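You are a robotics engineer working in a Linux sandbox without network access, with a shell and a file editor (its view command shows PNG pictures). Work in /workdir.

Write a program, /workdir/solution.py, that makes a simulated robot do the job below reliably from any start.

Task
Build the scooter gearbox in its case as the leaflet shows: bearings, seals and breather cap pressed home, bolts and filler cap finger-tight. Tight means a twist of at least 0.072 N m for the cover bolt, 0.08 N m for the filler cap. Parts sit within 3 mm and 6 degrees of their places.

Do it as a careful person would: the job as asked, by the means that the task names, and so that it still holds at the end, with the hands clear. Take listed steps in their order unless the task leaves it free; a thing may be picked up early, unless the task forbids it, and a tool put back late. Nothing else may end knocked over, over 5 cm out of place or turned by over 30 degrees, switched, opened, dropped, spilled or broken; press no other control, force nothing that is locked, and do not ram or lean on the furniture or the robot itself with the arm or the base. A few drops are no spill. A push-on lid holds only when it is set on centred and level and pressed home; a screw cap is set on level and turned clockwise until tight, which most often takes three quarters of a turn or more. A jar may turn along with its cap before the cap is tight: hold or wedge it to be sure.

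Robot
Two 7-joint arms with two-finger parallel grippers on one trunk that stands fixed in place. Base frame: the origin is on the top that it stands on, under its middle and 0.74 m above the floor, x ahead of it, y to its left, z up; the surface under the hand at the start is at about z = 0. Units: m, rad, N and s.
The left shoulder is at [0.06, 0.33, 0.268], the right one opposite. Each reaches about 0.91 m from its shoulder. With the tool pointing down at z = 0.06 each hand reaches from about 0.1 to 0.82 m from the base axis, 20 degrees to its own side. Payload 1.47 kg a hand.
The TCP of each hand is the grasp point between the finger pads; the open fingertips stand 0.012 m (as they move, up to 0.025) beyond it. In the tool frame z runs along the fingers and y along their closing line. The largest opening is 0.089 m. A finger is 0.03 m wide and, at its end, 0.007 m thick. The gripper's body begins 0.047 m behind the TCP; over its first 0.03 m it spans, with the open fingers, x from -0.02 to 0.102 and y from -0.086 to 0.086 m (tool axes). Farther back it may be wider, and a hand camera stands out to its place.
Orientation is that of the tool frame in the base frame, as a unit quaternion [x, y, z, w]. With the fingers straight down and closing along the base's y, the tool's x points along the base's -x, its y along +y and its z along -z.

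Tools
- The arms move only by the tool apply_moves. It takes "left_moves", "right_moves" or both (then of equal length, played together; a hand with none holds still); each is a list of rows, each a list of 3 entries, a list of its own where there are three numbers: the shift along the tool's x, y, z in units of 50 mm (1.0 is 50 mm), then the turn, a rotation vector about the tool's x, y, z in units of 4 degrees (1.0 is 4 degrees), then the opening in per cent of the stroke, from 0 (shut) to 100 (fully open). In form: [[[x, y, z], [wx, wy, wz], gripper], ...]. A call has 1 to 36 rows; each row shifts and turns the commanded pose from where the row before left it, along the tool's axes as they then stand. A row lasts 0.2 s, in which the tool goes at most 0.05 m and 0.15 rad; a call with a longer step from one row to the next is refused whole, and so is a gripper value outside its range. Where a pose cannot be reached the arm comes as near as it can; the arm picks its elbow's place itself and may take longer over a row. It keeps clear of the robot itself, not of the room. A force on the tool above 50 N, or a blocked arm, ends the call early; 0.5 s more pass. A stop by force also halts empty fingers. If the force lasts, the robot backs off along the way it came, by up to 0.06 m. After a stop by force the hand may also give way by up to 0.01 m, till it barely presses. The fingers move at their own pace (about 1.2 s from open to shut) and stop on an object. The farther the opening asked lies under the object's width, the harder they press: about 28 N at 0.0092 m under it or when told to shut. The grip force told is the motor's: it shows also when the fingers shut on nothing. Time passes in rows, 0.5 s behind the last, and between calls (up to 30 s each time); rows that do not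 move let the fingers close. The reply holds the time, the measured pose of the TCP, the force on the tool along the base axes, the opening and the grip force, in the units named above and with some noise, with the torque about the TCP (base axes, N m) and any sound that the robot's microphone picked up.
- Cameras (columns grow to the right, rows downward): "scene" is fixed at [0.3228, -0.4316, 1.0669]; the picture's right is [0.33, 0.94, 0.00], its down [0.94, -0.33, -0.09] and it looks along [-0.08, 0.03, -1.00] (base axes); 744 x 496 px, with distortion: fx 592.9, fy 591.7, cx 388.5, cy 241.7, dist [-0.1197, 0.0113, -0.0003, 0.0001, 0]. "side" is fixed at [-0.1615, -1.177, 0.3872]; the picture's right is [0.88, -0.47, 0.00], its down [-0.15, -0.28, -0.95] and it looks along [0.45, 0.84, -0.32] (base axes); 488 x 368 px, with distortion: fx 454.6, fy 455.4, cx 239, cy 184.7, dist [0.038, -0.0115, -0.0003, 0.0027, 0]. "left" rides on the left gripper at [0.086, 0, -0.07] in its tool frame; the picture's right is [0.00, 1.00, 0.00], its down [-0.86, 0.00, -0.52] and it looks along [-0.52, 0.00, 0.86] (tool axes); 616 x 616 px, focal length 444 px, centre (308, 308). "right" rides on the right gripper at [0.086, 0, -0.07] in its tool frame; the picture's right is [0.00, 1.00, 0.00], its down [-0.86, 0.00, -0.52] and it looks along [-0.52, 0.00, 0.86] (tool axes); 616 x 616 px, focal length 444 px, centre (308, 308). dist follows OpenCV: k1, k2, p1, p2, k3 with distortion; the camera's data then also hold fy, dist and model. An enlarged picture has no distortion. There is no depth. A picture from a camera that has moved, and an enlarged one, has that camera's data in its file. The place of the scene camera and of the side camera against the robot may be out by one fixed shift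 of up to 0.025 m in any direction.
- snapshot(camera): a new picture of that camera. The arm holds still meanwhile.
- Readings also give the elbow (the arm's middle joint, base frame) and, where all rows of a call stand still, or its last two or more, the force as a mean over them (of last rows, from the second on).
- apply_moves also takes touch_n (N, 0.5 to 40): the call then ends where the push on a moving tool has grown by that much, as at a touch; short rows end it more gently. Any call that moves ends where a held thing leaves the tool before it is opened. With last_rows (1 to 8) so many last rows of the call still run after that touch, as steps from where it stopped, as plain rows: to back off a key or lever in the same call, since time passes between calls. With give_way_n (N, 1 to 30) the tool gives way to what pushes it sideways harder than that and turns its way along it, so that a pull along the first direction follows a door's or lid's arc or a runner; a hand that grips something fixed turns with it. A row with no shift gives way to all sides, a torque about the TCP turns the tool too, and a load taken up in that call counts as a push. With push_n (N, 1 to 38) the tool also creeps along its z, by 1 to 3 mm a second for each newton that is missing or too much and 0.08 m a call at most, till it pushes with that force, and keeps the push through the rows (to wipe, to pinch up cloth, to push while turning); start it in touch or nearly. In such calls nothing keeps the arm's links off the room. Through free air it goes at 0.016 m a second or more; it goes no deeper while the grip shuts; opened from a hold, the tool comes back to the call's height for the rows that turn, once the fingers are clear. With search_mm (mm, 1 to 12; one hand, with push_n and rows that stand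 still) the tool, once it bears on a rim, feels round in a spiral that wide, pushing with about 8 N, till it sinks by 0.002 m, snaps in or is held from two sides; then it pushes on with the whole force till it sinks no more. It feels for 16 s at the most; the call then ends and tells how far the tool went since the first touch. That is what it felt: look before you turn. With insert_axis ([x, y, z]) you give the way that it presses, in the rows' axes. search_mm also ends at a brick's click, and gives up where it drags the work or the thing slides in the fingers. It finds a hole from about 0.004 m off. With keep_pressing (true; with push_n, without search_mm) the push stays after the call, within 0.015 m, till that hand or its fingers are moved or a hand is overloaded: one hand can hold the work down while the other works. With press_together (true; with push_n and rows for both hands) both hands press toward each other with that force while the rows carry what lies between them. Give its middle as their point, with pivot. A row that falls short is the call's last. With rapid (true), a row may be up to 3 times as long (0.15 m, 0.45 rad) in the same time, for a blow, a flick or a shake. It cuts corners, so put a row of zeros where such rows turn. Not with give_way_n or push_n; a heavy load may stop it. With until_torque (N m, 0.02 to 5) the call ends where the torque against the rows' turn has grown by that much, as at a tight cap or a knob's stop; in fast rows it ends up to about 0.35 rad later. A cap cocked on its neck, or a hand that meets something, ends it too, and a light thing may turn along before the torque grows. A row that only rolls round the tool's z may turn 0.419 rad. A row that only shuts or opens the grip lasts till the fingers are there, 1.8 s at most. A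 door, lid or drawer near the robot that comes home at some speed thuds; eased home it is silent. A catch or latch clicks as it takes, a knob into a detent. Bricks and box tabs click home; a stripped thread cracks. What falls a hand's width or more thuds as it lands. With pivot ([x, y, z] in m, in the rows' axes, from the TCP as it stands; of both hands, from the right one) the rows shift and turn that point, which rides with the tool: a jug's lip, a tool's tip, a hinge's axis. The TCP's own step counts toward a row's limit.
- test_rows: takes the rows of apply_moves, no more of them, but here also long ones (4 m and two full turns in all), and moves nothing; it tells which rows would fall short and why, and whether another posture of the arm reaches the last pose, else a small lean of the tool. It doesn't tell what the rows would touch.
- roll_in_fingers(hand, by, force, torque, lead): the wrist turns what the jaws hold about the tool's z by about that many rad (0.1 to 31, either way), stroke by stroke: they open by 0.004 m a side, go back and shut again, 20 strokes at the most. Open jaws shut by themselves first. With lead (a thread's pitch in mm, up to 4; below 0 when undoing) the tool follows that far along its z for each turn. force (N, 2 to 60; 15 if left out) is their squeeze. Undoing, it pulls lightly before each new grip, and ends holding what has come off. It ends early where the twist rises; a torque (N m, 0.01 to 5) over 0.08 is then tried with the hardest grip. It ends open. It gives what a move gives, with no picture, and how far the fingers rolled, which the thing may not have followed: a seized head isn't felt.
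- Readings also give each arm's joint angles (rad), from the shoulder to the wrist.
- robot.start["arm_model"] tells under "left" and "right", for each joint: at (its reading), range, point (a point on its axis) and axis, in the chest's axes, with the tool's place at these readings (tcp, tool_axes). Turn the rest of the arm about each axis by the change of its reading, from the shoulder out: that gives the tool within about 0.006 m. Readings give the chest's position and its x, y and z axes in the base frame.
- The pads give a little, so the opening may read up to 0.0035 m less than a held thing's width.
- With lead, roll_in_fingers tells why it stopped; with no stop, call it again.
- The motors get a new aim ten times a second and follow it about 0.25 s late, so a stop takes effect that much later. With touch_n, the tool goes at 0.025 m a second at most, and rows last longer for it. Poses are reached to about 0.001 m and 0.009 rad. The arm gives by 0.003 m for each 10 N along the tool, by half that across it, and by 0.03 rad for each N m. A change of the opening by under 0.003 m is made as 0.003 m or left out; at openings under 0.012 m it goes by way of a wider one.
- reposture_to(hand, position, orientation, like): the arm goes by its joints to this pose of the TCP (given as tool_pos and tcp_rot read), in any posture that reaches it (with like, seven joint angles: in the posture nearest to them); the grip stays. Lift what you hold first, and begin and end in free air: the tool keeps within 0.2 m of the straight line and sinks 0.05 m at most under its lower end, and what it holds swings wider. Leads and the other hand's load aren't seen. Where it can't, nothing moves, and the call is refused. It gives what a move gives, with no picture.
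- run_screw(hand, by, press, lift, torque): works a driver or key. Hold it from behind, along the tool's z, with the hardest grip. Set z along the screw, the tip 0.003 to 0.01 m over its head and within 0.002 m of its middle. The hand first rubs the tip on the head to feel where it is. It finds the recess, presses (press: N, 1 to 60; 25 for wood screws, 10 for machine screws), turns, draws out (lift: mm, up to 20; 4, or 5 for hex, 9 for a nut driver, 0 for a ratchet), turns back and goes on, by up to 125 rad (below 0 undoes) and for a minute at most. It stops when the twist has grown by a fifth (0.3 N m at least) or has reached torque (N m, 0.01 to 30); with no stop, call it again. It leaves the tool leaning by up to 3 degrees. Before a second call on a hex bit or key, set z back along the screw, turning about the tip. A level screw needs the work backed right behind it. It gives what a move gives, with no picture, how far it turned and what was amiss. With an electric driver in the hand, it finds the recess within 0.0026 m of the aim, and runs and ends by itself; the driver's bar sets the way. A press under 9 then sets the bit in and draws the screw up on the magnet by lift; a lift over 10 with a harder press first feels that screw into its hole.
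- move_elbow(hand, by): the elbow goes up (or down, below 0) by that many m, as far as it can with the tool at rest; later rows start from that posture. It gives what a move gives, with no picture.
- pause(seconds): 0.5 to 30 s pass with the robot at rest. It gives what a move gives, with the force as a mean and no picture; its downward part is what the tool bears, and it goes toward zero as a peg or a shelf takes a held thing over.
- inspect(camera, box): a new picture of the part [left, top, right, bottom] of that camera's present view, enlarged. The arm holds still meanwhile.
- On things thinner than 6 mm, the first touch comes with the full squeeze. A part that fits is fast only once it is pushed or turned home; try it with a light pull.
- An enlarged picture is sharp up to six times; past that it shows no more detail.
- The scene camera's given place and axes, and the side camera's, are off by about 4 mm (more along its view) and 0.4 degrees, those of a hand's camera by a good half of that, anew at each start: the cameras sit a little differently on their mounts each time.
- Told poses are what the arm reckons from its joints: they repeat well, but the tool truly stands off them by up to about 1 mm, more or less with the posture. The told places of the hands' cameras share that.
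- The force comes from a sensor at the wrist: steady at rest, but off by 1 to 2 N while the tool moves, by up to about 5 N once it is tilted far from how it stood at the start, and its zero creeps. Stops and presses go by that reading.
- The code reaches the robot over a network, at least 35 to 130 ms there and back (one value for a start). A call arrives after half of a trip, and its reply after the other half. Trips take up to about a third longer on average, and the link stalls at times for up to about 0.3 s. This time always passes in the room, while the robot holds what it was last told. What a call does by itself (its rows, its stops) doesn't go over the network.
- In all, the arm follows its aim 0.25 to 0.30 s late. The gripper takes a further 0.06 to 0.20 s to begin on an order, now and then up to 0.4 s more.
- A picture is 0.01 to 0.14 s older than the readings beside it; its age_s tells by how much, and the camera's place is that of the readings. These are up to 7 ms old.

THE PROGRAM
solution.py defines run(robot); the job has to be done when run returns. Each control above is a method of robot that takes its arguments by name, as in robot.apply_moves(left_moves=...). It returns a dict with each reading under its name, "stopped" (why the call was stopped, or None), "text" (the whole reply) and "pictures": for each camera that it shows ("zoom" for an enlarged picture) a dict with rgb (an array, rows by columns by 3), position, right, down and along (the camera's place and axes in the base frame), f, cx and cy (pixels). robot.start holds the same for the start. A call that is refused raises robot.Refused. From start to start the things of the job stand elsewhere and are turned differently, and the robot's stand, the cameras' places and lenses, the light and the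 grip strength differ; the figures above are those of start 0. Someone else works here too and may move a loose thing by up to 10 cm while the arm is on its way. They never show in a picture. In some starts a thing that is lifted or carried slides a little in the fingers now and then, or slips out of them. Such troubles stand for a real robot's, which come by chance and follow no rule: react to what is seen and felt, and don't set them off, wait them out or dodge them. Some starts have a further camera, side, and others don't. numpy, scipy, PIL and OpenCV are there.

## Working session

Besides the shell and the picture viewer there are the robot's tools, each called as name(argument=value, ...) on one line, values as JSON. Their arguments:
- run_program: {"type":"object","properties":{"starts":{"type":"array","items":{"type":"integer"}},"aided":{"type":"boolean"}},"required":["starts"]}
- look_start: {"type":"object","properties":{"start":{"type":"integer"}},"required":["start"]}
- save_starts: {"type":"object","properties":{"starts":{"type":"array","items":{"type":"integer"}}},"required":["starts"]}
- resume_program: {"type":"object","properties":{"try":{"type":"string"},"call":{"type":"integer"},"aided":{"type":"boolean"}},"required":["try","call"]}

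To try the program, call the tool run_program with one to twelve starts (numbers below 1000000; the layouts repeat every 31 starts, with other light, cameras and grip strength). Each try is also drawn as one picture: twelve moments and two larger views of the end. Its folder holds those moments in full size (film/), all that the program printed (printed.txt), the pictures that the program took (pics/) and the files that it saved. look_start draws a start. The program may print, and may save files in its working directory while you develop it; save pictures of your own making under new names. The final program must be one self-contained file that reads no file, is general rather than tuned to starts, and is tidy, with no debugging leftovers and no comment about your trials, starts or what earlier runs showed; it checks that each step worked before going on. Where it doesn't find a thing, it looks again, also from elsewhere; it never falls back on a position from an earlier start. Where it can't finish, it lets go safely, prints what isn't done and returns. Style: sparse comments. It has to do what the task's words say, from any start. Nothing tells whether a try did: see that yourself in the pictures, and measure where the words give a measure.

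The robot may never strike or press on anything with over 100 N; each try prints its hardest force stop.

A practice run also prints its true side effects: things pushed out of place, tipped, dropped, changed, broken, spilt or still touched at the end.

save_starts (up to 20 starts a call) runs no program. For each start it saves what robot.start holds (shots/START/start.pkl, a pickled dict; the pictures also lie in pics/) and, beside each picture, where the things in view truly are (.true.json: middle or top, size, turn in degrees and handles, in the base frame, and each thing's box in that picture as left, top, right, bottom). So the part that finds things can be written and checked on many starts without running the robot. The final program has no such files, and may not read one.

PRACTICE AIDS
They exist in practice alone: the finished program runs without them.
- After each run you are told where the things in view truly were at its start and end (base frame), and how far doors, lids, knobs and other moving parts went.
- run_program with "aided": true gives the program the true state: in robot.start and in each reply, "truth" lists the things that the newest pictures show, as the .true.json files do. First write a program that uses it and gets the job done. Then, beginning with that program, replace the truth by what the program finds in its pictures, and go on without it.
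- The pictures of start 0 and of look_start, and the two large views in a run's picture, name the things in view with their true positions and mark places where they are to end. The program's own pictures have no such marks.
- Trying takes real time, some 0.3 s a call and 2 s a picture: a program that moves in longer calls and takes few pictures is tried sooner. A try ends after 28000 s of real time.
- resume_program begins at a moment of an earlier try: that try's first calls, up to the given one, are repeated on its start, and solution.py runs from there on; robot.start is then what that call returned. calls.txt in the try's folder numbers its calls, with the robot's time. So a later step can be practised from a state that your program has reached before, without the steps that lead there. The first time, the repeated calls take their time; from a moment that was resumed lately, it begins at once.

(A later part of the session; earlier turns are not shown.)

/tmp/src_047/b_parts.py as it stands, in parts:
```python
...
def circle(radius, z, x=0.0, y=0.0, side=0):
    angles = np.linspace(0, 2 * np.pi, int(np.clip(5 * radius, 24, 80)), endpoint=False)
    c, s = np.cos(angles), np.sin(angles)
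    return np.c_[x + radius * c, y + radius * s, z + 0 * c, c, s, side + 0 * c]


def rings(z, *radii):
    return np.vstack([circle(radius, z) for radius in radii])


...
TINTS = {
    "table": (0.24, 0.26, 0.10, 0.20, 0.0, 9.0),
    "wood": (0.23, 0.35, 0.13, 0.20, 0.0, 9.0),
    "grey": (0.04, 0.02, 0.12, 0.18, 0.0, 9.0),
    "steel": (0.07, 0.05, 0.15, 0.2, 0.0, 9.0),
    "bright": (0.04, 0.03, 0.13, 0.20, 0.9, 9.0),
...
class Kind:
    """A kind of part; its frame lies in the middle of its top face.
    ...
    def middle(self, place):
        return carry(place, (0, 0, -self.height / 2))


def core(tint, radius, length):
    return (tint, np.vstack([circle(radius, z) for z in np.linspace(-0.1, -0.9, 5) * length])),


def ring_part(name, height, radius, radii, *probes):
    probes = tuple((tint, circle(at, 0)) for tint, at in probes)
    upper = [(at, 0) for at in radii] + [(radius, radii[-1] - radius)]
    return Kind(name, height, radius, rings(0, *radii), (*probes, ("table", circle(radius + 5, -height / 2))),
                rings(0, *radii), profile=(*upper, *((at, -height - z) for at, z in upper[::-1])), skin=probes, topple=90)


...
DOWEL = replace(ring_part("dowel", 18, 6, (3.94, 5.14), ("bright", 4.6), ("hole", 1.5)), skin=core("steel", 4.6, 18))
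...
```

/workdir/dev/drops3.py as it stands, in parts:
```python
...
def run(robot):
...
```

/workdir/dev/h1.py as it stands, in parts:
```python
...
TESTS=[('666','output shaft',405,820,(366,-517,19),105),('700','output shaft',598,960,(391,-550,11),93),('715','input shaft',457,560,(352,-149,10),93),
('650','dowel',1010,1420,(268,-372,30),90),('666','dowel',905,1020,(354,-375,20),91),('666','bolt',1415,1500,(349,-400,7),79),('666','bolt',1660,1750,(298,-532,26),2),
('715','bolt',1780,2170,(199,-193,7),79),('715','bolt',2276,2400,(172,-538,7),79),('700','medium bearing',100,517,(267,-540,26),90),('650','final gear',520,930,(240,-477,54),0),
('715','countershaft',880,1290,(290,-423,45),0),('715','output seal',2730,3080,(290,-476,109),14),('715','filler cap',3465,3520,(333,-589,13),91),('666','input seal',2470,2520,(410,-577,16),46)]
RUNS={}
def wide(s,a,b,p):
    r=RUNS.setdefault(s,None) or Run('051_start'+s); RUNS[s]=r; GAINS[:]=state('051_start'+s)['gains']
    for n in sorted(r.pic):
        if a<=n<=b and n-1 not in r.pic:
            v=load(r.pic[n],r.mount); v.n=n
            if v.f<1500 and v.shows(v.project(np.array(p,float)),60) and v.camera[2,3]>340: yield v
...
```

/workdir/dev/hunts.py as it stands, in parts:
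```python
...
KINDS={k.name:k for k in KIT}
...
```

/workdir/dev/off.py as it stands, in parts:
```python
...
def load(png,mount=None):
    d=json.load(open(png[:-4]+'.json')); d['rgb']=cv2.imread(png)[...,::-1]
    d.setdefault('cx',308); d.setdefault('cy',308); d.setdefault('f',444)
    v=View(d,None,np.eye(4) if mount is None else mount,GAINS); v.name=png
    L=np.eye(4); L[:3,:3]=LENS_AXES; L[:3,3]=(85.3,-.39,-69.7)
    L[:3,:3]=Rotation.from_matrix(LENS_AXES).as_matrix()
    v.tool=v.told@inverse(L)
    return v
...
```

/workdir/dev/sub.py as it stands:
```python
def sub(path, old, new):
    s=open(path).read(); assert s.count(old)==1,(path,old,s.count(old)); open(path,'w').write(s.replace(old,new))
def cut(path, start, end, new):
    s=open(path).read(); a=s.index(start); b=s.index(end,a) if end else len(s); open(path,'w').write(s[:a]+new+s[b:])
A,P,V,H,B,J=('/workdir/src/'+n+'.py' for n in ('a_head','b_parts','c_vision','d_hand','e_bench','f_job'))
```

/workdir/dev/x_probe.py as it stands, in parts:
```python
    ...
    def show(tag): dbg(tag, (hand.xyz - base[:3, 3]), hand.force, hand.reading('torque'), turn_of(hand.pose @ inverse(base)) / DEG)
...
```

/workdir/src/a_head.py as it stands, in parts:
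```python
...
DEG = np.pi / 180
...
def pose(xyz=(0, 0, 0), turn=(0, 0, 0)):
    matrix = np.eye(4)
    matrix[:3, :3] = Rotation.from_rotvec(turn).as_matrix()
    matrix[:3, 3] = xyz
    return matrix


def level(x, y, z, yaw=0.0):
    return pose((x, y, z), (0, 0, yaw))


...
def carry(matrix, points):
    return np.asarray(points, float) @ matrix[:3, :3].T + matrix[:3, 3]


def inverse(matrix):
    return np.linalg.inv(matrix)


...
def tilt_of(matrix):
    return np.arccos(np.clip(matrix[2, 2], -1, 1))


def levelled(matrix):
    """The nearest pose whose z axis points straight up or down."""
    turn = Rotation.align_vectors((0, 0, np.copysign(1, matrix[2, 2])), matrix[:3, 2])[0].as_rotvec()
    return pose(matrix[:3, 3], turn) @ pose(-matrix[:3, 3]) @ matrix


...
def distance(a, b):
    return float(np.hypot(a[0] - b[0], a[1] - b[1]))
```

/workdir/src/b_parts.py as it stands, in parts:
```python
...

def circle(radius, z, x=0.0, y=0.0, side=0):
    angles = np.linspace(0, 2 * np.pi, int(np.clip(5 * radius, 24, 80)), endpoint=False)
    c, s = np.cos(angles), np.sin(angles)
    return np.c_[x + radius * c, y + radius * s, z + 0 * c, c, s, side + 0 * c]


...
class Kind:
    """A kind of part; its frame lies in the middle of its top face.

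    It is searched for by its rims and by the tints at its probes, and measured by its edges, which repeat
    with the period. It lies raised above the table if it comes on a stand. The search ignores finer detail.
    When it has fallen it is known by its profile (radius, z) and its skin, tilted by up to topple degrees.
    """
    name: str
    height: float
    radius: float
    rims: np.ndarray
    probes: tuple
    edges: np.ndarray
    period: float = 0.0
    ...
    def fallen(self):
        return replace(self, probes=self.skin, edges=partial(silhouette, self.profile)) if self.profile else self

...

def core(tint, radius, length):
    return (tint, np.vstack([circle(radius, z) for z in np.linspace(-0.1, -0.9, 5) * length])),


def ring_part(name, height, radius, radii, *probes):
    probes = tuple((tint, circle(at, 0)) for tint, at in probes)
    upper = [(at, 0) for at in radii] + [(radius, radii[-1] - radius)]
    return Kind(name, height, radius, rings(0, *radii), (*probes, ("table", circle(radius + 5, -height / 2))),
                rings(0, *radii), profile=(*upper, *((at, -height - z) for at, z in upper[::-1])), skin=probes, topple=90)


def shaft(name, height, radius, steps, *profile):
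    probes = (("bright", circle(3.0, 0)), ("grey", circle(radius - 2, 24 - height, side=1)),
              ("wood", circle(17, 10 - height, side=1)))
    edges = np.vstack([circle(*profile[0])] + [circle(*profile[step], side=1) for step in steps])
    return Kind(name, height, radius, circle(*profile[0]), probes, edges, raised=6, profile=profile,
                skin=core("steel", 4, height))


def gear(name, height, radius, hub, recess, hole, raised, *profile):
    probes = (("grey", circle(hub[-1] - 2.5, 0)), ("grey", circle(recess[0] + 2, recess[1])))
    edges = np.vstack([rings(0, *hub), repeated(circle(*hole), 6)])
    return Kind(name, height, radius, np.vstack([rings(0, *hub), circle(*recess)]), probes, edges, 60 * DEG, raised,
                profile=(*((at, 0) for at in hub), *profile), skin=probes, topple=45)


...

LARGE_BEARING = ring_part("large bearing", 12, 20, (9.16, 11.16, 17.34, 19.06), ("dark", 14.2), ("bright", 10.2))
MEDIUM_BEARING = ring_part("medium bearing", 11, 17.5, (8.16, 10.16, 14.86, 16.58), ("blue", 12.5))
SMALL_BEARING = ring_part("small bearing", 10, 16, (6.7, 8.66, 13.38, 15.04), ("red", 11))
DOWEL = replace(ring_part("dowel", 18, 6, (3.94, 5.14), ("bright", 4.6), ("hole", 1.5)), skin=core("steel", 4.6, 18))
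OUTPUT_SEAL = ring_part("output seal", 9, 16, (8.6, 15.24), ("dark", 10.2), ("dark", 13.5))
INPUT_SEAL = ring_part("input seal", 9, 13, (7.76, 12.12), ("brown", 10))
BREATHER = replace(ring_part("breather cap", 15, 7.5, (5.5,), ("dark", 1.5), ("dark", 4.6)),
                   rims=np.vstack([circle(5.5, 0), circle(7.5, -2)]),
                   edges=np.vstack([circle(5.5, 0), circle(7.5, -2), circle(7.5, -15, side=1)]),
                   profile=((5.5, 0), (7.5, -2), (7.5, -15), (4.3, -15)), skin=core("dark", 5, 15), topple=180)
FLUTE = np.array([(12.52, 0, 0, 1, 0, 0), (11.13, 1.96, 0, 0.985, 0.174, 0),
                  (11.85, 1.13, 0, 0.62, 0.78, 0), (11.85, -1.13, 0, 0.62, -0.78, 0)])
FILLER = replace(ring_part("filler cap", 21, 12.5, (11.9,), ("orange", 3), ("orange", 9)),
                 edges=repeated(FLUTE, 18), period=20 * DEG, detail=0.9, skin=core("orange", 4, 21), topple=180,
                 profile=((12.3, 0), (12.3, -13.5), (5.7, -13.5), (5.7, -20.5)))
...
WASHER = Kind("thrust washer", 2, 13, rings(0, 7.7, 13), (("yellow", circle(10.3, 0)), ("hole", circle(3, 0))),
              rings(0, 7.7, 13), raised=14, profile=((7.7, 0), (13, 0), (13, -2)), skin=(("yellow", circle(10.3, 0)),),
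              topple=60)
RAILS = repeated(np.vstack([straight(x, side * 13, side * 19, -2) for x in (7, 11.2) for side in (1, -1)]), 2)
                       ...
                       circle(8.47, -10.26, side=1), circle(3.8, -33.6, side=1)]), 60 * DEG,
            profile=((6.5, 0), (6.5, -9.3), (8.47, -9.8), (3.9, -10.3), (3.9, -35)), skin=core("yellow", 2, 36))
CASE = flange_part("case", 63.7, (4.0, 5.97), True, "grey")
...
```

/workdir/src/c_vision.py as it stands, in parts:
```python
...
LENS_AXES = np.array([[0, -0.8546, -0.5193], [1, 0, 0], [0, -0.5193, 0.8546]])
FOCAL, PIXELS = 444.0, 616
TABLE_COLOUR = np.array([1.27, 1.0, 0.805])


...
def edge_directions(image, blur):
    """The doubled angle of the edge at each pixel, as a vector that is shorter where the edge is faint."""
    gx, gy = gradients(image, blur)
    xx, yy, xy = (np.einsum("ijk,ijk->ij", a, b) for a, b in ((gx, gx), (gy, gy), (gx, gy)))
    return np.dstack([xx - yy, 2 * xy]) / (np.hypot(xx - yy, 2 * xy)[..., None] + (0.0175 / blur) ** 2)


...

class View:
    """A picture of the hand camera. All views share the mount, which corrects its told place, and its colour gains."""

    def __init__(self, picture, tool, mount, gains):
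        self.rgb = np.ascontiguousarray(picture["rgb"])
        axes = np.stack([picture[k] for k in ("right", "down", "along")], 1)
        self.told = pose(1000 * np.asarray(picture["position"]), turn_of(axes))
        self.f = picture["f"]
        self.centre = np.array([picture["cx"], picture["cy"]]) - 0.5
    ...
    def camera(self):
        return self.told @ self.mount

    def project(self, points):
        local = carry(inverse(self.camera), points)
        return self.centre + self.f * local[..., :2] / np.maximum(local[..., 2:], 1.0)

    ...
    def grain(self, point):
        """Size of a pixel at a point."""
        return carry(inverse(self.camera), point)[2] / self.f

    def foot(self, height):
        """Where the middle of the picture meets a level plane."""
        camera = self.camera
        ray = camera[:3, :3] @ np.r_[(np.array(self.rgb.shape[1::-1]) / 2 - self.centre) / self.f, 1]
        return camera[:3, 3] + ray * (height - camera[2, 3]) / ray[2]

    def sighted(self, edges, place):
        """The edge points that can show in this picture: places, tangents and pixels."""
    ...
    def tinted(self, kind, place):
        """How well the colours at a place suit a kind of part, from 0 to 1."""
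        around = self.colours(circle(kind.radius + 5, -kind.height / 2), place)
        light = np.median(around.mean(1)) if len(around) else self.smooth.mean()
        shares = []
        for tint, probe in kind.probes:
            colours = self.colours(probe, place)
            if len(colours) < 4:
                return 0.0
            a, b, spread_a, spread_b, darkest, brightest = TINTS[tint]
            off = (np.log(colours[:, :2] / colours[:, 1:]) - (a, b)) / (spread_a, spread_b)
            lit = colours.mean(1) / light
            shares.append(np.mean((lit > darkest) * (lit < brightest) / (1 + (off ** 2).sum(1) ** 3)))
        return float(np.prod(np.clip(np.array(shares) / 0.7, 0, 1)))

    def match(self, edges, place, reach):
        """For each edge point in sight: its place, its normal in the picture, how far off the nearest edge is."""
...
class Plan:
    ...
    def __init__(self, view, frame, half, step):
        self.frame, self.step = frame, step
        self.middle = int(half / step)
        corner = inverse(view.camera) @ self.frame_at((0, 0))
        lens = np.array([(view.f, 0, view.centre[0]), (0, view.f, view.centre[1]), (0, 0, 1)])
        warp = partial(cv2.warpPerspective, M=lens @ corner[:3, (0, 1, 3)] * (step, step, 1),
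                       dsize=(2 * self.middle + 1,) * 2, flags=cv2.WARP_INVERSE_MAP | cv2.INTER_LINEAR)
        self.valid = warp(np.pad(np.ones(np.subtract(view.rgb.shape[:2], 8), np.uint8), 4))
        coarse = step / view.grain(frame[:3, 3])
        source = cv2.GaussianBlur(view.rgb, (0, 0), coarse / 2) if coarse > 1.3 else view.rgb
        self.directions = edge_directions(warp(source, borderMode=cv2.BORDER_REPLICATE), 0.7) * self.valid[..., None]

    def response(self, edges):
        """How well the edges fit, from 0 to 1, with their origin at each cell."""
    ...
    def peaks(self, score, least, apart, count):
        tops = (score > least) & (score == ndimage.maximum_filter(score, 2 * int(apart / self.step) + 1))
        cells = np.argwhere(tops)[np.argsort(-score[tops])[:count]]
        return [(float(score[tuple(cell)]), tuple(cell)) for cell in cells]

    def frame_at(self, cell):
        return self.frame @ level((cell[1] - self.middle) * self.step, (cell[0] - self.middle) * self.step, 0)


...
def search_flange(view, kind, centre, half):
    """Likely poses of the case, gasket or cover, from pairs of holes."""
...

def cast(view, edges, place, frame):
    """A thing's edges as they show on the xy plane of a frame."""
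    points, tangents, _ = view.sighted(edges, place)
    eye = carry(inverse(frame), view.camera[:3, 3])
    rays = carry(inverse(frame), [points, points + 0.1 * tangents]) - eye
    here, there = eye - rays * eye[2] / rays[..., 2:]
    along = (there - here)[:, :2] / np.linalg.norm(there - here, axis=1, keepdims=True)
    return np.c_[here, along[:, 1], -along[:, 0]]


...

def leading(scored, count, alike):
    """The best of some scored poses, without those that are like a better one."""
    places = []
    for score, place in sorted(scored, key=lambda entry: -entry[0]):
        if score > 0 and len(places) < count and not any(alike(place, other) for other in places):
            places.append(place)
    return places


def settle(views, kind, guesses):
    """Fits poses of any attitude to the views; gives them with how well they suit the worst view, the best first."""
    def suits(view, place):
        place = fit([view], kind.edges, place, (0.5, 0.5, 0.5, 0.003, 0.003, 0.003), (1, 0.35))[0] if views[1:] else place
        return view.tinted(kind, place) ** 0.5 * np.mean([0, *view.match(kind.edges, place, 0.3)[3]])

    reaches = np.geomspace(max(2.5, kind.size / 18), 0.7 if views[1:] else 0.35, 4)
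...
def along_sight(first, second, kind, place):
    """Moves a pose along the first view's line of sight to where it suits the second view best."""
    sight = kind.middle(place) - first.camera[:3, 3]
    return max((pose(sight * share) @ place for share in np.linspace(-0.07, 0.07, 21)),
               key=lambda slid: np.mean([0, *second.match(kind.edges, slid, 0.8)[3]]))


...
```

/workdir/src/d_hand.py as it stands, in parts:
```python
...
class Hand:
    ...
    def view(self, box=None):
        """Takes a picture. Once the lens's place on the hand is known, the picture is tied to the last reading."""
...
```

```bash
cd /workdir && rm -rf src_051 && cp -r src src_051 && python - <<'E'
exec(open('/workdir/dev/sub.py').read())
# parts
sub(P,'''    When it has fallen it is known by its profile (radius, z) and its skin, tilted by up to topple degrees.''',
'''    When it has fallen it is known by its profile (radius, z) and its skin's tints, tilted by up to topple degrees.''')
sub(P,'''        return replace(self, probes=self.skin, edges=partial(silhouette, self.profile)) if self.profile else self''',
'''        probes = self.probes[:1] * (len(self.skin) > 1)
        return replace(self, probes=probes, edges=partial(silhouette, self.profile)) if self.profile else self''')
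cut(P,'def core(tint','def ring_part','')
sub(P,'''def ring_part(name, height, radius, radii, *probes):''','''def ring_part(name, height, radius, radii, skin, *probes):''')
sub(P,'''profile=(*upper, *((at, -height - z) for at, z in upper[::-1])), skin=probes, topple=90)''','''profile=(*upper, *lower), skin=skin, topple=90)''')
sub(P,'''    return Kind(name, height, radius, rings(0, *radii), (*probes,''','''    lower = [(at, -height - z) for at, z in upper[::-1]]
    return Kind(name, height, radius, rings(0, *radii), (*probes,''')
sub(P,'''profile=profile,
                skin=core("steel", 4, height))''','''profile=profile, skin=("steel",))''')
sub(P,'''skin=probes, topple=45)''','''skin=("steel",), topple=45)''')
sub(P,'''(9.16, 11.16, 17.34, 19.06), ("dark", 14.2), ("bright", 10.2))''','''(9.16, 11.16, 17.34, 19.06), ("steel", "dark"),
                          ("dark", 14.2), ("bright", 10.2))''')
sub(P,'''16.58), ("blue", 12.5))''','''16.58), ("steel", "blue"), ("blue", 12.5))''')
sub(P,'''15.04), ("red", 11))''','''15.04), ("steel", "red"), ("red", 11))''')
sub(P,'''DOWEL = replace(ring_part("dowel", 18, 6, (3.94, 5.14), ("bright", 4.6), ("hole", 1.5)), skin=core("steel", 4.6, 18))''',
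'''DOWEL = ring_part("dowel", 18, 6, (3.94, 5.14), ("steel",), ("bright", 4.6), ("hole", 1.5))''')
sub(P,'''(8.6, 15.24), ("dark"''','''(8.6, 15.24), ("dark",), ("dark"''')
sub(P,'''(7.76, 12.12), ("brown"''','''(7.76, 12.12), ("brown",), ("brown"''')
sub(P,'''(5.5,), ("dark", 1.5)''','''(5.5,), ("dark",), ("dark", 1.5)''')
sub(P,''' skin=core("dark", 5, 15),''','')
sub(P,'''(11.9,), ("orange", 3)''','''(11.9,), ("orange",), ("orange", 3)''')
sub(P,''' skin=core("orange", 4, 21),''','')
sub(P,'''skin=(("yellow", circle(10.3, 0)),),
              topple=60)''','''skin=("yellow",), topple=60)''')
sub(P,'''skin=core("yellow", 2, 36))''','''skin=("yellow",))''')
# vision
sub(V,'''class View:''','''def likeness(colours, light, tint):
    """How well each colour suits a tint, from 0 to 1."""
    a, b, spread_a, spread_b, darkest, brightest = TINTS[tint]
    off = (np.log(colours[..., :2] / colours[..., 1:]) - (a, b)) / (spread_a, spread_b)
    lit = colours.mean(-1) / light
    return (lit > darkest) * (lit < brightest) / (1 + (off ** 2).sum(-1) ** 3)


class View:''')
cut(V,'''            a, b, spread_a, spread_b, darkest, brightest = TINTS[tint]
            off = (np.log(colours[:, :2]''','''        return float(np.prod(''','''            shares.append(likeness(colours, light, tint).mean())
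''')
sub(V,'''        self.frame, self.step = frame, step
''','''        self.view, self.frame, self.step = view, frame, step
''')
sub(V,'''        self.directions = edge_directions(warp(source, borderMode=cv2.BORDER_REPLICATE), 0.7) * self.valid[..., None]
''','''        self.rgb = warp(source, borderMode=cv2.BORDER_REPLICATE)
        self.directions = edge_directions(self.rgb, 0.7) * self.valid[..., None]
''')
cut(V,'def cast(view','def leading(','''class SkinPlan(Plan):
    """A plan that also tells where the tints of a part's skin show."""

    def __init__(self, view, kind, frame, half):
        super().__init__(view, frame, half + 1.3 * kind.size, max(kind.size / 24, 0.8 * view.grain(frame[:3, 3])))
        colours = view.gains * (cv2.GaussianBlur(self.rgb, (0, 0), 0.6) + 2.0)
        light = 1.15 * ndimage.uniform_filter(colours.mean(2), int(3 * kind.size / self.step))
        self.skin = np.max([likeness(colours, light, tint) for tint in kind.skin], 0) * self.valid
        self.kind = kind

    def cast(self, points):
        """Where points show on the plan."""
        eye = carry(inverse(self.frame), self.view.camera[:3, 3])
        rays = carry(inverse(self.frame), points) - eye
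        return eye - rays * eye[2] / rays[..., 2:]

    def outline(self, place):
        """The part's edges as they show on the plan, one for each cell."""
        points, tangents, _ = self.view.sighted(self.kind.edges, place)
        here, there = self.cast([points, points + 0.1 * tangents])
        along = (there - here)[:, :2] / np.linalg.norm(there - here, axis=1, keepdims=True)
        once = np.unique(np.round(here[:, :2] / self.step) @ (1, 1j), return_index=True)[1]
        return np.c_[here, along[:, 1], -along[:, 0]][once]

    def standing_out(self, place):
        """For the part at each cell: how fully it would have its tints, and how much more so than its surroundings."""
        loops = [self.cast(carry(place, circle(*corner)[:, :3]))[:, :2] / self.step for corner in self.kind.profile]
        half = int(abs(np.vstack(loops)).max()) + 5
        free = np.ones((2 * half + 1,) * 2, np.uint8)
        for pair in zip(loops, loops[1:]):
            cv2.fillConvexPoly(free, cv2.convexHull(np.round(np.vstack(pair)).astype(np.int32) + half), 0)
        gap = cv2.distanceTransform(free, cv2.DIST_L2, 3)
        inside, outside = (cv2.filter2D(self.skin, -1, area / area.sum()) for area in (gap == 0, abs(gap - 2.5) < 1.2))
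        return np.clip(inside / 0.6, 0, 1), np.clip(inside - outside, 0, 1)

    def faced(self, place):
        """How well the tints of the part's face suit, unless the face is seen edge-on."""
        sight = self.view.camera[:3, 3] - place[:3, 3]
        shows = self.kind.probes and place[:3, 2] @ sight > 0.3 * np.linalg.norm(sight)
        return self.view.tinted(self.kind, place) if shows else 1 - 0.3 * bool(self.kind.probes)


def search_fallen(view, kind, centre, half):
    """Likely poses, with scores, of a part of any attitude whose middle lies about on the xy plane of a frame."""
    if not kind.profile:
        return search_flange(view, kind, centre, half)
    plan, found = SkinPlan(view, kind, centre, half), []
    for tilt in np.arange(0, kind.topple + 1, 15) * DEG:
        count = int(min(48, 4 * kind.height + 8) * np.sin(tilt)) + 1
        for bearing in np.linspace(0, 2 * np.pi, count, endpoint=False):
            attitude = level(0, 0, 0, bearing) @ pose(turn=(0, tilt, 0)) @ pose((0, 0, kind.height / 2))
            edges = plan.outline(centre @ attitude)
            if len(edges) > 20:
                filled, contrast = plan.standing_out(centre @ attitude)
                scores = (plan.response(edges) + KC * contrast - 0.25) * filled * len(edges) ** 0.5
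                found += [(score, plan.frame_at(cell) @ attitude) for score, cell in plan.peaks(scores, 1, kind.size / 2, 3)]
    return [(score * plan.faced(place), place) for score, place in found]


''')
sub(V,'''        return view.tinted(kind, place) ** 0.5 * np.mean([0, *view.match(kind.edges, place, 0.3)[3]])
''','''        share = np.mean([0, *view.match(kind.edges, place, 0.3)[3]])
        if not kind.profile or not share:
            return share * view.tinted(kind, place) ** 0.5
        plan = SkinPlan(view, kind, level(*kind.middle(place)), 0)
        filled, contrast = (values[plan.middle, plan.middle] for values in plan.standing_out(place))
        return (share + KS * contrast) * (filled * plan.faced(place)) ** 0.5
''')
sub(V,'FOCAL, PIXELS = 444.0, 616\n','FOCAL, PIXELS = 444.0, 616\nKC, KS = 0.5, 0.3\n')
E
python dev/h1.py 1
```

```text
666 output shaft 412 d=66 true [(4, 7.01)] top [(7.9, 0, 82), (7.4, 0, 82), (7.1, 180, 82), (7.1, 0, 81)] 8.8s
666 output shaft 463 d=131 true [(13, 6.56)] top [(8.4, 0, 122), (8.0, 0, 216), (7.7, 15, 188), (7.6, 0, 216)] 8.6s
666 output shaft 480 d=54 true [(0, 7.46)] top [(7.5, 105, 0), (7.0, 105, 7), (6.8, 75, 0), (6.8, 120, 3)] 8.7s
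700 output shaft 671 d=82 true [(0, 8.74)] top [(8.7, 105, 1), (7.9, 105, 2), (7.3, 90, 3), (7.0, 75, 1)] 8.9s
700 output shaft 690 d=43 true [(2, 6.85)] top [(6.9, 15, 124), (6.9, 165, 128), (6.8, 75, 1), (6.8, 15, 123)] 8.8s
700 output shaft 731 d=56 true [(0, 8.17)] top [(8.2, 105, 2), (7.2, 105, 1), (7.0, 165, 114), (6.7, 75, 2)] 8.4s
715 input shaft 528 d=3 true [(0, 8.95)] top [(9.0, 90, 1), (8.7, 90, 1), (7.9, 105, 2), (7.8, 75, 1)] 8.0s
650 dowel 1016 d=52 true [(505, 3.94)] top [(10.0, 15, 62), (9.9, 15, 62), (9.1, 15, 62), (8.6, 15, 62)] 20.6s
650 dowel 1101 d=75 true [(546, 2.28)] top [(6.3, 0, 54), (5.0, 0, 55), (4.5, 0, 25), (4.2, 30, 35)] 20.7s
666 dowel 910 d=68 true [(0, 9.05)] top [(9.0, 75, 2), (8.9, 90, 2), (8.5, 90, 2), (8.5, 90, 3)] 20.3s
666 dowel 987 d=89 true [(0, 8.08)] top [(8.1, 90, 1), (7.9, 75, 2), (7.8, 90, 1), (7.8, 90, 1)] 20.2s
666 bolt 1422 d=60 true [(0, 10.19)] top [(10.2, 60, 2), (9.9, 75, 2), (9.0, 75, 2), (8.8, 60, 1)] 12.4s
666 bolt 1447 d=61 true [(0, 10.3)] top [(10.3, 60, 1), (10.2, 75, 2), (8.9, 75, 3), (8.7, 60, 1)] 12.5s
666 bolt 1473 d=16 true [(0, 9.1)] top [(9.1, 75, 1), (9.1, 75, 1), (8.3, 60, 2), (8.1, 75, 2)] 12.5s
666 bolt 1664 d=16 true [(0, 8.85)] top [(8.8, 0, 2), (8.3, 0, 2), (8.2, 15, 3), (8.1, 15, 2)] 12.4s
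666 bolt 1736 d=16 true [(0, 8.66)] top [(8.7, 0, 2), (8.3, 0, 2), (8.2, 15, 3), (8.1, 0, 2)] 12.6s
715 bolt 1818 d=65 true [(0, 8.52)] top [(8.5, 90, 1), (8.4, 75, 1), (8.2, 90, 2), (8.1, 90, 1)] 12.8s
715 bolt 2113 d=65 true [(0, 8.69)] top [(8.7, 90, 1), (8.3, 75, 0), (8.1, 90, 1), (7.9, 90, 2)] 12.7s
715 bolt 2280 d=79 true [(0, 8.18)] top [(8.2, 60, 1), (8.0, 60, 1), (7.2, 60, 1), (7.2, 75, 1)] 13.0s
715 bolt 2301 d=37 true [(0, 10.06)] top [(10.1, 75, 1), (8.5, 75, 1), (8.4, 90, 1), (8.1, 105, 1)] 12.8s
715 bolt 2322 d=79 true [(0, 8.33)] top [(8.3, 60, 1), (8.1, 60, 2), (7.2, 75, 1), (7.1, 45, 3)] 12.8s
700 medium bearing 107 d=85 true [(101, 4.0)] top [(6.3, 90, 102), (6.1, 90, 108), (5.8, 90, 81), (5.7, 90, 112)] 9.1s
700 medium bearing 140 d=33 true [(0, 8.11)] top [(8.1, 90, 1), (7.8, 90, 1), (7.4, 90, 2), (7.4, 90, 2)] 9.2s
700 medium bearing 423 d=48 true [(0, 8.1)] top [(8.1, 90, 2), (7.8, 90, 2), (7.3, 90, 2), (7.3, 90, 2)] 9.1s
650 final gear 524 d=6 true [(6, 6.82)] top [(7.8, 30, 6), (7.7, 30, 6), (7.5, 30, 6), (7.3, 30, 5)] 1.8s
650 final gear 532 d=16 true [(0, 5.51)] top [(5.5, 15, 5), (5.4, 15, 3), (5.3, 30, 13), (5.2, 30, 4)] 1.7s
650 final gear 535 d=19 true [(0, 6.7)] top [(6.7, 15, 7), (6.0, 30, 13), (5.9, 30, 6), (5.9, 15, 3)] 1.7s
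715 countershaft 886 d=11 true [(7, 5.89)] top [(6.8, 15, 60), (6.6, 15, 58), (6.5, 0, 55), (6.5, 15, 60)] 1.8s
715 countershaft 900 d=108 true [(158, 3.48)] top [(6.3, 15, 201), (6.3, 15, 199), (6.1, 0, 201), (6.1, 15, 203)] 1.8s
715 countershaft 915 d=115 true [(389, 3.42)] top [(16.6, 0, 178), (15.7, 0, 178), (14.5, 0, 179), (14.1, 15, 178)] 1.9s
715 output seal 2736 d=3 true [(61, 6.37)] top [(8.1, 30, 43), (8.1, 30, 43), (7.9, 30, 42), (7.8, 30, 42)] 9.1s
715 filler cap 3487 d=65 true [(0, 10.7)] top [(10.7, 90, 2), (10.6, 90, 1), (8.9, 90, 2), (8.5, 90, 2)] 23.7s
```

```bash
cd /workdir && python - <<'E'
exec(open('/workdir/dev/sub.py').read())
sub(V,'''for tint in kind.skin], 0) * self.valid
''','''for tint in kind.skin], 0).astype(np.float32) * self.valid
''')
sub(V,'''        tops = (score > least) & (score == ndimage.maximum_filter(score, 2 * int(apart / self.step) + 1))''',
'''        tops = (score > least) & (score == cv2.dilate(score, np.ones((2 * int(apart / self.step) + 1,) * 2)))''')
sub(A,'''def circle(radius, z''','''@cache
def circle(radius, z''')
sub(A,'''def inverse(matrix):
    return np.linalg.inv(matrix)
''','''def inverse(matrix):
    return cv2.invert(matrix)[1]
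''')
E
cat >> dev/h1.py <<'E'
if sys.argv[1:]==['p']:
    import cProfile,pstats
    v=next(wide('666',905,1020,(354,-375,20)))
    cProfile.run('search_fallen(v,DOWEL.fallen,level(*v.foot(40)[:2],6),60)','/tmp/p'); pstats.Stats('/tmp/p').sort_stats('tottime').print_stats(8)
if sys.argv[1]=='2':
  for s,name,a,b,p,tilt in TESTS:
    if sys.argv[2:] and sys.argv[2] not in name: continue
    kind=KINDS[name]; look=kind.fallen; p=np.array(p,float)
    list(wide(s,a,a,p)); r=RUNS[s]; vs=[]
    for n in sorted(r.pic):
        if a<=n<=b:
            v=load(r.pic[n],r.mount); v.n=n
            if v.camera[2,3]>340 and v.shows(v.project(p),.9*kind.size/v.grain(p)): vs.append(v)
    vs.sort(key=lambda v:-v.f)
    firsts=[v for v in vs if distance(v.camera[:3,3],p)<110][:2]
    for close in firsts:
        others=[v for v in vs if distance(v.camera[:3,3],close.camera[:3,3])>90][:2]
        z=min((min(kind.radius,kind.height/2)+h for h in (0,24,46,68)),key=lambda z:abs(z-p[2])); c=close.camera[:3,3]+(p-close.camera[:3,3])*(close.camera[2,3]-z)/(close.camera[2,3]-p[2])
        g=search_fallen(close,look,level(*c),.3*kind.size+10)
        fits=settle([close],look,leading(g,8,lambda a,b:a[:3,2]@b[:3,2]>.95))
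        out=f'{s} {name} {tilt} [{close.n} f{close.f:.0f}] '+' '.join(f'{sc:.2f}/{tilt_of(q)/DEG:.0f}' for sc,q in fits[:3])
        for o in others:
            f2=settle([close,o],look,[along_sight(close,o,look,q) for q in [q for _,q in fits[:3]]+[levelled(fits[0][1])]])
            out+=f' | {o.n} '+' '.join(f'{sc:.2f}/{tilt_of(q)/DEG:.0f}' for sc,q in f2[:3])+f' {np.round(kind.middle(f2[0][1])-p).astype(int)}'
        print(out)
E
python dev/h1.py p | head -18 | cut -c1-150;  python dev/h1.py 2
```

```text
Sun Jan  3 23:19:57 2027    /tmp/p

         418406 function calls in 5.027 seconds

   Ordered by: internal time
   List reduced from 202 to 8 due to restriction <8>

   ncalls  tottime  percall  cumtime  percall filename:lineno(function)
      840    4.304    0.005    4.304    0.005 {filter2D}
      210    0.043    0.000    0.043    0.000 {dilate}
      210    0.036    0.000    0.036    0.000 {method 'nonzero' of 'numpy.ndarray' objects}
     2520    0.031    0.000    0.162    0.000 b_parts:3(circle)
      210    0.029    0.000    2.510    0.012 c_vision:252(standing_out)
        1    0.028    0.028    5.026    5.026 c_vision:270(search_fallen)
      210    0.027    0.000    0.119    0.001 c_vision:169(peaks)


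666 output shaft 105 [427 f1687] 0.91/104 0.70/62 0.61/145 | 498 0.96/105 0.28/63 0.22/146 [1 1 0] | 551 0.51/105 0.26/61 0.12/144 [1 0 2]
666 output shaft 105 [488 f1570] 0.92/105 0.72/84 0.67/46 | 501 0.92/105 0.65/94 0.48/54 [1 1 1] | 498 0.92/105 0.29/84 0.06/178 [1 1 1]
700 output shaft 93 [829 f1656] 0.88/97 0.84/93 0.69/50 | 697 0.87/94 0.87/94 0.63/50 [0 0 0] | 694 0.72/93 0.72/93 0.20/50 [0 0 0]
700 output shaft 93 [686 f1589] 0.85/102 0.66/133 0.66/162 | 697 0.91/94 0.39/162 0.31/135 [0 0 0] | 739 0.76/93 0.25/161 0.17/131 [0 0 0]
715 input shaft 93 [529 f1366] 0.92/96 0.71/97 0.71/116 | 520 0.47/95 0.39/94 0.30/118 [0 0 0] | 533 0.93/94 0.66/94 0.43/112 [ 0  0 -2]
715 input shaft 93 [528 f1333] 0.92/96 0.71/116 0.71/97 | 520 0.47/95 0.39/94 0.30/117 [0 0 0] | 533 0.92/94 0.66/95 0.39/116 [ 0  0 -2]
650 dowel 90 [1022 f2653] 0.69/83 0.68/94 0.62/95 | 1029 0.37/9 0.31/91 0.28/79 [ -5   9 -26] | 1052 0.39/79 0.36/94 0.33/96 [-2  1 -5]
650 dowel 90 [1102 f2653] 0.56/36 0.53/56 0.50/23 | 1022 0.38/24 0.33/61 0.30/37 [-10  -6 -11] | 1029 0.43/20 0.29/65 0.19/39 [-8 -3  3]
666 dowel 91 [993 f2653] 1.00/94 0.98/86 0.97/85 | 1000 0.98/91 0.98/89 0.96/91 [1 0 2] | 1008 1.04/91 1.03/89 1.03/91 [1 0 1]
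666 dowel 91 [1000 f2653] 0.97/89 0.97/91 0.97/83 | 993 0.98/89 0.98/91 0.97/89 [1 0 2] | 1008 0.98/89 0.98/91 0.97/89 [1 0 1]
666 bolt 79 [1423 f2653] 0.90/75 0.80/165 0.75/114 | 1430 0.78/76 0.58/111 0.39/164 [1 0 2] | 1439 0.70/76 0.38/162 0.32/115 [1 0 2]
666 bolt 79 [1426 f2653] 0.88/75 0.75/91 0.72/104 | 1430 0.77/76 0.72/85 0.64/103 [1 0 2] | 1439 0.70/76 0.66/91 0.49/102 [1 0 2]
666 bolt 2 [1669 f2653] 0.83/6 0.74/12 0.73/10 | 1672 0.79/3 0.79/3 0.74/10 [ 1 -1  2] | 1745 0.77/3 0.77/3 0.70/7 [ 1 -1  2]
666 bolt 2 [1678 f2653] 0.92/7 0.66/22 0.61/166 | 1672 0.77/2 0.75/6 0.69/17 [ 1  0 -1] | 1745 0.75/2 0.71/7 0.59/20 [ 1  0 -2]
715 bolt 79 [1819 f2653] 0.65/76 0.64/41 0.61/86 | 1822 0.62/76 0.57/79 0.29/43 [-1  0 -3] | 1829 0.69/76 0.64/76 0.32/38 [ 0  0 -1]
715 bolt 79 [1826 f2653] 0.70/76 0.62/108 0.62/66 | 1822 0.61/76 0.58/76 0.52/105 [ 0 -1 -1] | 1829 0.72/75 0.71/75 0.55/113 [ 0 -1 -2]
715 bolt 79 [2281 f2653] 0.95/72 0.81/46 0.79/128 | 2288 0.71/75 0.51/48 0.41/127 [ 1  0 -2] | 2298 0.61/74 0.42/120 0.39/49 [ 1  0 -2]
715 bolt 79 [2288 f2653] 0.71/76 0.60/104 0.58/69 | 2281 0.72/74 0.72/75 0.62/92 [ 1  0 -2] | 2295 0.71/75 0.71/75 0.56/106 [ 0  0 -2]
700 medium bearing 90 [475 f2653] 0.80/88 0.77/92 0.73/84 | 150 0.81/92 0.81/88 0.69/84 [ 0 -1  0] | 154 0.81/88 0.81/91 0.67/84 [ 0 -1  0]
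700 medium bearing 90 [143 f2376] 0.79/90 0.79/90 0.46/78 | 150 0.79/90 0.79/90 0.51/81 [ 0  0 -1] | 154 0.79/90 0.79/90 0.54/81 [ 0  0 -1]
650 final gear 0 [712 f1360] 0.36/19 0.35/36 0.32/47 | 598 0.23/46 0.22/36 0.21/1 [ -7 -14  -6] | 569 0.26/2 0.25/18 0.23/35 [-4 -3 15]
650 final gear 0 [579 f1320] 0.38/30 0.35/45 0.34/30 | 598 0.26/45 0.25/29 0.22/31 [ 10 -15  21] | 569 0.30/1 0.26/29 0.25/29 [ 3 -5 -3]
715 countershaft 0 [1126 f1340] 0.32/30 0.26/15 0.24/28 | 909 0.36/0 0.20/30 0.19/29 [0 0 0] | 1094 0.32/0 0.26/30 0.18/16 [0 0 0]
715 countershaft 0 [1103 f1301] 0.26/12 0.24/12 0.22/31 | 909 0.37/2 0.26/10 0.26/12 [ 0 -1  0] | 1094 0.32/0 0.31/10 0.27/11 [ 0  0 -1]
715 output seal 14 [2741 f2653] 1.01/5 1.01/5 0.99/2 | 3016 1.05/14 1.05/14 1.05/14 [0 0 0] | 3029 0.58/14 0.58/14 0.58/14 [1 0 1]
715 output seal 14 [2737 f2603] 1.03/1 1.02/3 1.00/2 | 3016 1.06/14 1.05/14 1.05/14 [0 0 0] | 3029 0.58/14 0.58/14 0.58/14 [1 0 1]
715 filler cap 91 [3488 f2653] 0.94/90 0.73/91 0.72/25 | 3495 0.10/90 0.06/91 0.06/10 [0 1 4] | 3498 0.88/92 0.68/90 0.35/29 [1 0 0]
715 filler cap 91 [3489 f2653] 0.95/90 0.83/91 0.76/32 | 3495 0.09/90 0.09/31 0.08/3 [0 1 4] | 3498 0.95/91 0.71/90 0.67/29 [1 0 0]
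666 input seal 46 [2491 f2653] 1.04/46 1.03/46 0.73/52 | 2499 0.69/46 0.69/46 0.37/50 [ 0 -2 -2] | 2507 1.04/46 1.04/46 0.65/12 [ 0 -2 -4]
666 input seal 46 [2502 f2653] 1.04/46 1.04/46 0.72/45 | 2499 0.67/45 0.64/45 0.31/42 [ 0  0 -6] | 2507 1.04/45 1.03/45 0.43/40 [ 0  0 -2]Traceback (most recent call last):
  File "<stdin>", line 7, in <module>
  File "<string>", line 2, in sub
AssertionError: ('/workdir/src/a_head.py', 'def circle(radius, z', 0)
```

```bash
cd /workdir && python - <<'E'
exec(open('/workdir/dev/sub.py').read())
sub(P,'''        probes = self.probes[:1] * (len(self.skin) > 1)
        return replace(self, probes=probes, edges=partial(silhouette, self.profile)) if self.profile else self''',
'''        if not self.profile:
            return self
        edges = np.vstack([self.edges, self.rims]) if self.radius > 30 else partial(silhouette, self.profile)
        return replace(self, probes=self.probes[:1] * (len(self.skin) > 1), edges=edges)''')
cut(V,'''    for tilt in np.arange(0, kind.topple + 1, 15) * DEG:''','''            edges = plan.outline(''','''    spins = (0,) if callable(kind.edges) else np.arange(0, kind.period, 7.5 * DEG)
    for tilt in np.arange(0, kind.topple + 1, 15) * DEG:
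        count = int(min(48, 4 * kind.height + 8) * np.sin(tilt) / len(spins) ** 0.5) + 1
        for bearing, spin in product(np.linspace(0, 2 * np.pi, count, endpoint=False), spins):
            attitude = level(0, 0, 0, bearing) @ pose(turn=(0, tilt, 0)) @ level(0, 0, kind.height / 2, spin)
''')
sub(V,'''max(kind.size / 24, 0.8 * view.grain(frame[:3, 3])))''','''max(kind.size / 24, 0.8 * view.grain(frame[:3, 3]), half / 100))''')
E
python dev/h1.py 2 gear;  python dev/h1.py 2 counter; python dev/h1.py 1 | grep -E "gear|counter|dowel|filler"
```

```text
650 final gear 0 [712 f1360] 0.80/0 0.31/31 0.29/44 | 598 0.48/1 0.48/1 0.33/43 [0 0 0] | 569 0.41/1 0.40/1 0.24/29 [0 0 1]
650 final gear 0 [579 f1320] 0.35/45 0.33/46 0.32/46 | 598 0.28/46 0.28/46 0.21/47 [  6 -18  22] | 569 0.23/4 0.20/44 0.18/46 [  6 -10  16]
715 countershaft 0 [1126 f1340] 0.86/0 0.69/28 0.63/29 | 909 0.58/0 0.58/0 0.23/26 [0 0 1] | 1094 0.64/0 0.64/0 0.28/26 [0 0 0]
715 countershaft 0 [1103 f1301] 0.86/0 0.68/28 0.59/36 | 909 0.58/0 0.58/0 0.28/25 [0 0 1] | 1094 0.64/0 0.64/0 0.22/26 [0 0 0]
650 dowel 1016 d=52 true [(835, 3.61)] top [(11.0, 15, 62), (10.3, 15, 61), (9.9, 15, 63), (9.6, 15, 62)] 18.1s
650 dowel 1101 d=75 true [(1100, 1.76)] top [(6.5, 0, 55), (6.3, 0, 25), (5.3, 0, 55), (5.1, 0, 25)] 18.5s
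666 dowel 910 d=68 true [(0, 8.63)] top [(8.6, 90, 2), (8.5, 90, 2), (8.5, 90, 2), (8.5, 90, 2)] 18.2s
666 dowel 987 d=89 true [(0, 8.22)] top [(8.2, 90, 2), (7.7, 90, 1), (7.6, 75, 2), (7.6, 90, 2)] 18.9s
650 final gear 524 d=6 true [(18, 3.32)] top [(4.6, 30, 24), (4.4, 30, 23), (4.1, 30, 24), (4.1, 30, 25)] 5.8s
650 final gear 532 d=16 true [(13, 3.91)] top [(4.2, 45, 53), (4.2, 45, 54), (4.2, 45, 52), (4.1, 45, 53)] 5.8s
650 final gear 535 d=19 true [(58, 4.27)] top [(7.4, 45, 61), (7.3, 45, 63), (7.2, 45, 62), (7.1, 45, 62)] 5.8s
715 countershaft 886 d=11 true [(0, 7.23)] top [(7.2, 0, 1), (6.2, 30, 5), (6.1, 15, 3), (6.0, 15, 3)] 5.5s
715 countershaft 900 d=108 true [(0, 4.38)] top [(4.4, 15, 1), (4.2, 15, 5), (3.9, 45, 5), (3.9, 30, 5)] 5.3s
715 countershaft 915 d=115 true [(726, 3.67)] top [(12.7, 0, 178), (12.5, 0, 178), (12.3, 0, 178), (11.7, 15, 180)] 5.4s
715 filler cap 3487 d=65 true [(0, 10.7)] top [(10.7, 90, 2), (10.6, 90, 1), (8.9, 90, 2), (8.5, 90, 2)] 27.5s
```

```bash
cd /workdir && python - <<'E'
exec(open('/workdir/dev/sub.py').read())
sub(V,'''        super().__init__(view, frame, half + 1.3 * kind.size, max(kind.size / 24, 0.8 * view.grain(frame[:3, 3]), half / 100))
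''','''        step = max(min(kind.size / 24, 1.1), 0.8 * view.grain(frame[:3, 3]), half / 70)
        super().__init__(view, frame, half + 1.3 * kind.size, step)
''')
E
python dev/h1.py 2 gear;  python dev/h1.py 1
```

```text
650 final gear 0 [712 f1360] 0.80/0 0.45/23 0.42/20 | 598 0.48/1 0.48/1 0.25/17 [0 0 0] | 569 0.41/1 0.40/1 0.27/19 [0 0 1]
650 final gear 0 [579 f1320] 0.71/0 0.52/23 0.51/24 | 598 0.48/0 0.48/0 0.27/23 [0 0 0] | 569 0.41/0 0.41/0 0.28/21 [0 0 1]
666 output shaft 412 d=66 true [(0, 10.07)] top [(10.1, 90, 1), (10.1, 0, 139), (9.6, 0, 130), (9.5, 0, 130)] 20.0s
666 output shaft 463 d=131 true [(3, 9.08)] top [(10.5, 0, 122), (10.5, 0, 121), (10.0, 0, 122), (9.1, 105, 1)] 19.7s
666 output shaft 480 d=54 true [(0, 11.37)] top [(11.4, 120, 2), (10.5, 105, 1), (10.2, 120, 4), (9.6, 75, 6)] 18.8s
700 output shaft 671 d=82 true [(0, 12.69)] top [(12.7, 105, 1), (11.4, 105, 2), (11.3, 90, 2), (10.4, 45, 12)] 19.0s
700 output shaft 690 d=43 true [(0, 9.92)] top [(9.9, 90, 2), (9.3, 75, 1), (8.7, 105, 3), (8.7, 90, 1)] 19.3s
700 output shaft 731 d=56 true [(0, 11.24)] top [(11.2, 105, 1), (10.8, 90, 2), (10.4, 105, 2), (9.3, 90, 4)] 19.1s
715 input shaft 528 d=3 true [(0, 10.47)] top [(10.5, 90, 1), (9.8, 0, 64), (9.6, 0, 63), (9.6, 90, 2)] 16.8s
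650 dowel 1016 d=52 true [(1730, 2.77)] top [(10.7, 15, 61), (10.7, 15, 62), (10.7, 15, 62), (10.5, 15, 62)] 6.4s
650 dowel 1101 d=75 true [(1220, 1.73)] top [(6.8, 0, 25), (6.4, 0, 55), (6.3, 0, 25), (5.7, 30, 26)] 6.6s
666 dowel 910 d=68 true [(0, 7.54)] top [(7.5, 90, 2), (7.4, 90, 2), (7.4, 75, 2), (7.4, 90, 2)] 6.4s
666 dowel 987 d=89 true [(0, 6.89)] top [(6.9, 90, 1), (6.8, 90, 1), (6.8, 0, 67), (6.8, 0, 86)] 6.2s
666 bolt 1422 d=60 true [(0, 9.95)] top [(9.9, 60, 2), (9.9, 75, 2), (8.7, 60, 2), (8.6, 90, 4)] 13.8s
666 bolt 1447 d=61 true [(0, 10.07)] top [(10.1, 75, 2), (10.0, 60, 1), (8.8, 90, 4), (8.8, 75, 2)] 13.7s
666 bolt 1473 d=16 true [(0, 9.18)] top [(9.2, 75, 2), (8.6, 75, 1), (8.3, 90, 3), (8.3, 60, 1)] 13.3s
666 bolt 1664 d=16 true [(0, 8.77)] top [(8.8, 0, 2), (8.1, 15, 5), (8.1, 0, 2), (8.0, 165, 3)] 13.2s
666 bolt 1736 d=16 true [(0, 8.46)] top [(8.5, 0, 3), (8.1, 15, 5), (8.1, 0, 3), (8.1, 15, 4)] 13.0s
715 bolt 1818 d=65 true [(0, 8.25)] top [(8.2, 75, 1), (8.2, 90, 1), (8.1, 90, 1), (7.9, 90, 2)] 13.6s
715 bolt 2113 d=65 true [(0, 8.48)] top [(8.5, 75, 0), (8.0, 90, 2), (7.8, 90, 1), (7.8, 90, 2)] 13.8s
715 bolt 2280 d=79 true [(0, 8.56)] top [(8.6, 60, 1), (8.5, 60, 1), (7.6, 60, 2), (7.1, 45, 3)] 13.7s
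715 bolt 2301 d=37 true [(0, 9.64)] top [(9.6, 75, 1), (8.5, 90, 1), (8.2, 75, 1), (7.9, 90, 1)] 14.2s
715 bolt 2322 d=79 true [(0, 8.62)] top [(8.6, 60, 1), (8.4, 60, 2), (7.4, 60, 2), (7.3, 45, 3)] 14.6s
700 medium bearing 107 d=85 true [(112, 4.13)] top [(5.7, 90, 106), (5.6, 90, 92), (5.5, 90, 99), (5.5, 75, 165)] 9.7s
700 medium bearing 140 d=33 true [(0, 7.56)] top [(7.6, 90, 1), (7.4, 90, 1), (7.2, 90, 1), (6.9, 90, 3)] 9.8s
700 medium bearing 423 d=48 true [(0, 7.71)] top [(7.7, 90, 1), (7.5, 90, 2), (6.8, 90, 2), (6.7, 90, 2)] 9.6s
650 final gear 524 d=6 true [(0, 5.46)] top [(5.5, 0, 0), (5.0, 15, 55), (4.6, 15, 0), (4.4, 30, 24)] 10.1s
650 final gear 532 d=16 true [(0, 6.32)] top [(6.3, 0, 1), (5.3, 30, 2), (4.7, 15, 1), (4.6, 45, 2)] 10.2s
650 final gear 535 d=19 true [(17, 5.85)] top [(7.6, 45, 65), (7.6, 45, 63), (7.5, 45, 62), (7.3, 45, 62)] 10.4s
715 countershaft 886 d=11 true [(0, 7.66)] top [(7.7, 0, 1), (7.1, 0, 1), (5.8, 15, 2), (5.8, 15, 3)] 10.1s
715 countershaft 900 d=108 true [(0, 4.29)] top [(4.3, 15, 1), (3.9, 45, 183), (3.7, 30, 5), (3.6, 15, 1)] 10.1s
715 countershaft 915 d=115 true [(593, 3.81)] top [(14.5, 0, 178), (13.8, 0, 178), (13.6, 15, 176), (13.4, 15, 180)] 10.1s
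715 output seal 2736 d=3 true [(66, 6.84)] top [(8.9, 30, 43), (8.9, 30, 43), (8.7, 15, 43), (8.6, 15, 43)] 7.4s
715 filler cap 3487 d=65 true [(0, 10.2)] top [(10.2, 90, 1), (9.6, 90, 1), (8.8, 90, 1), (8.5, 90, 1)] 13.3s
```

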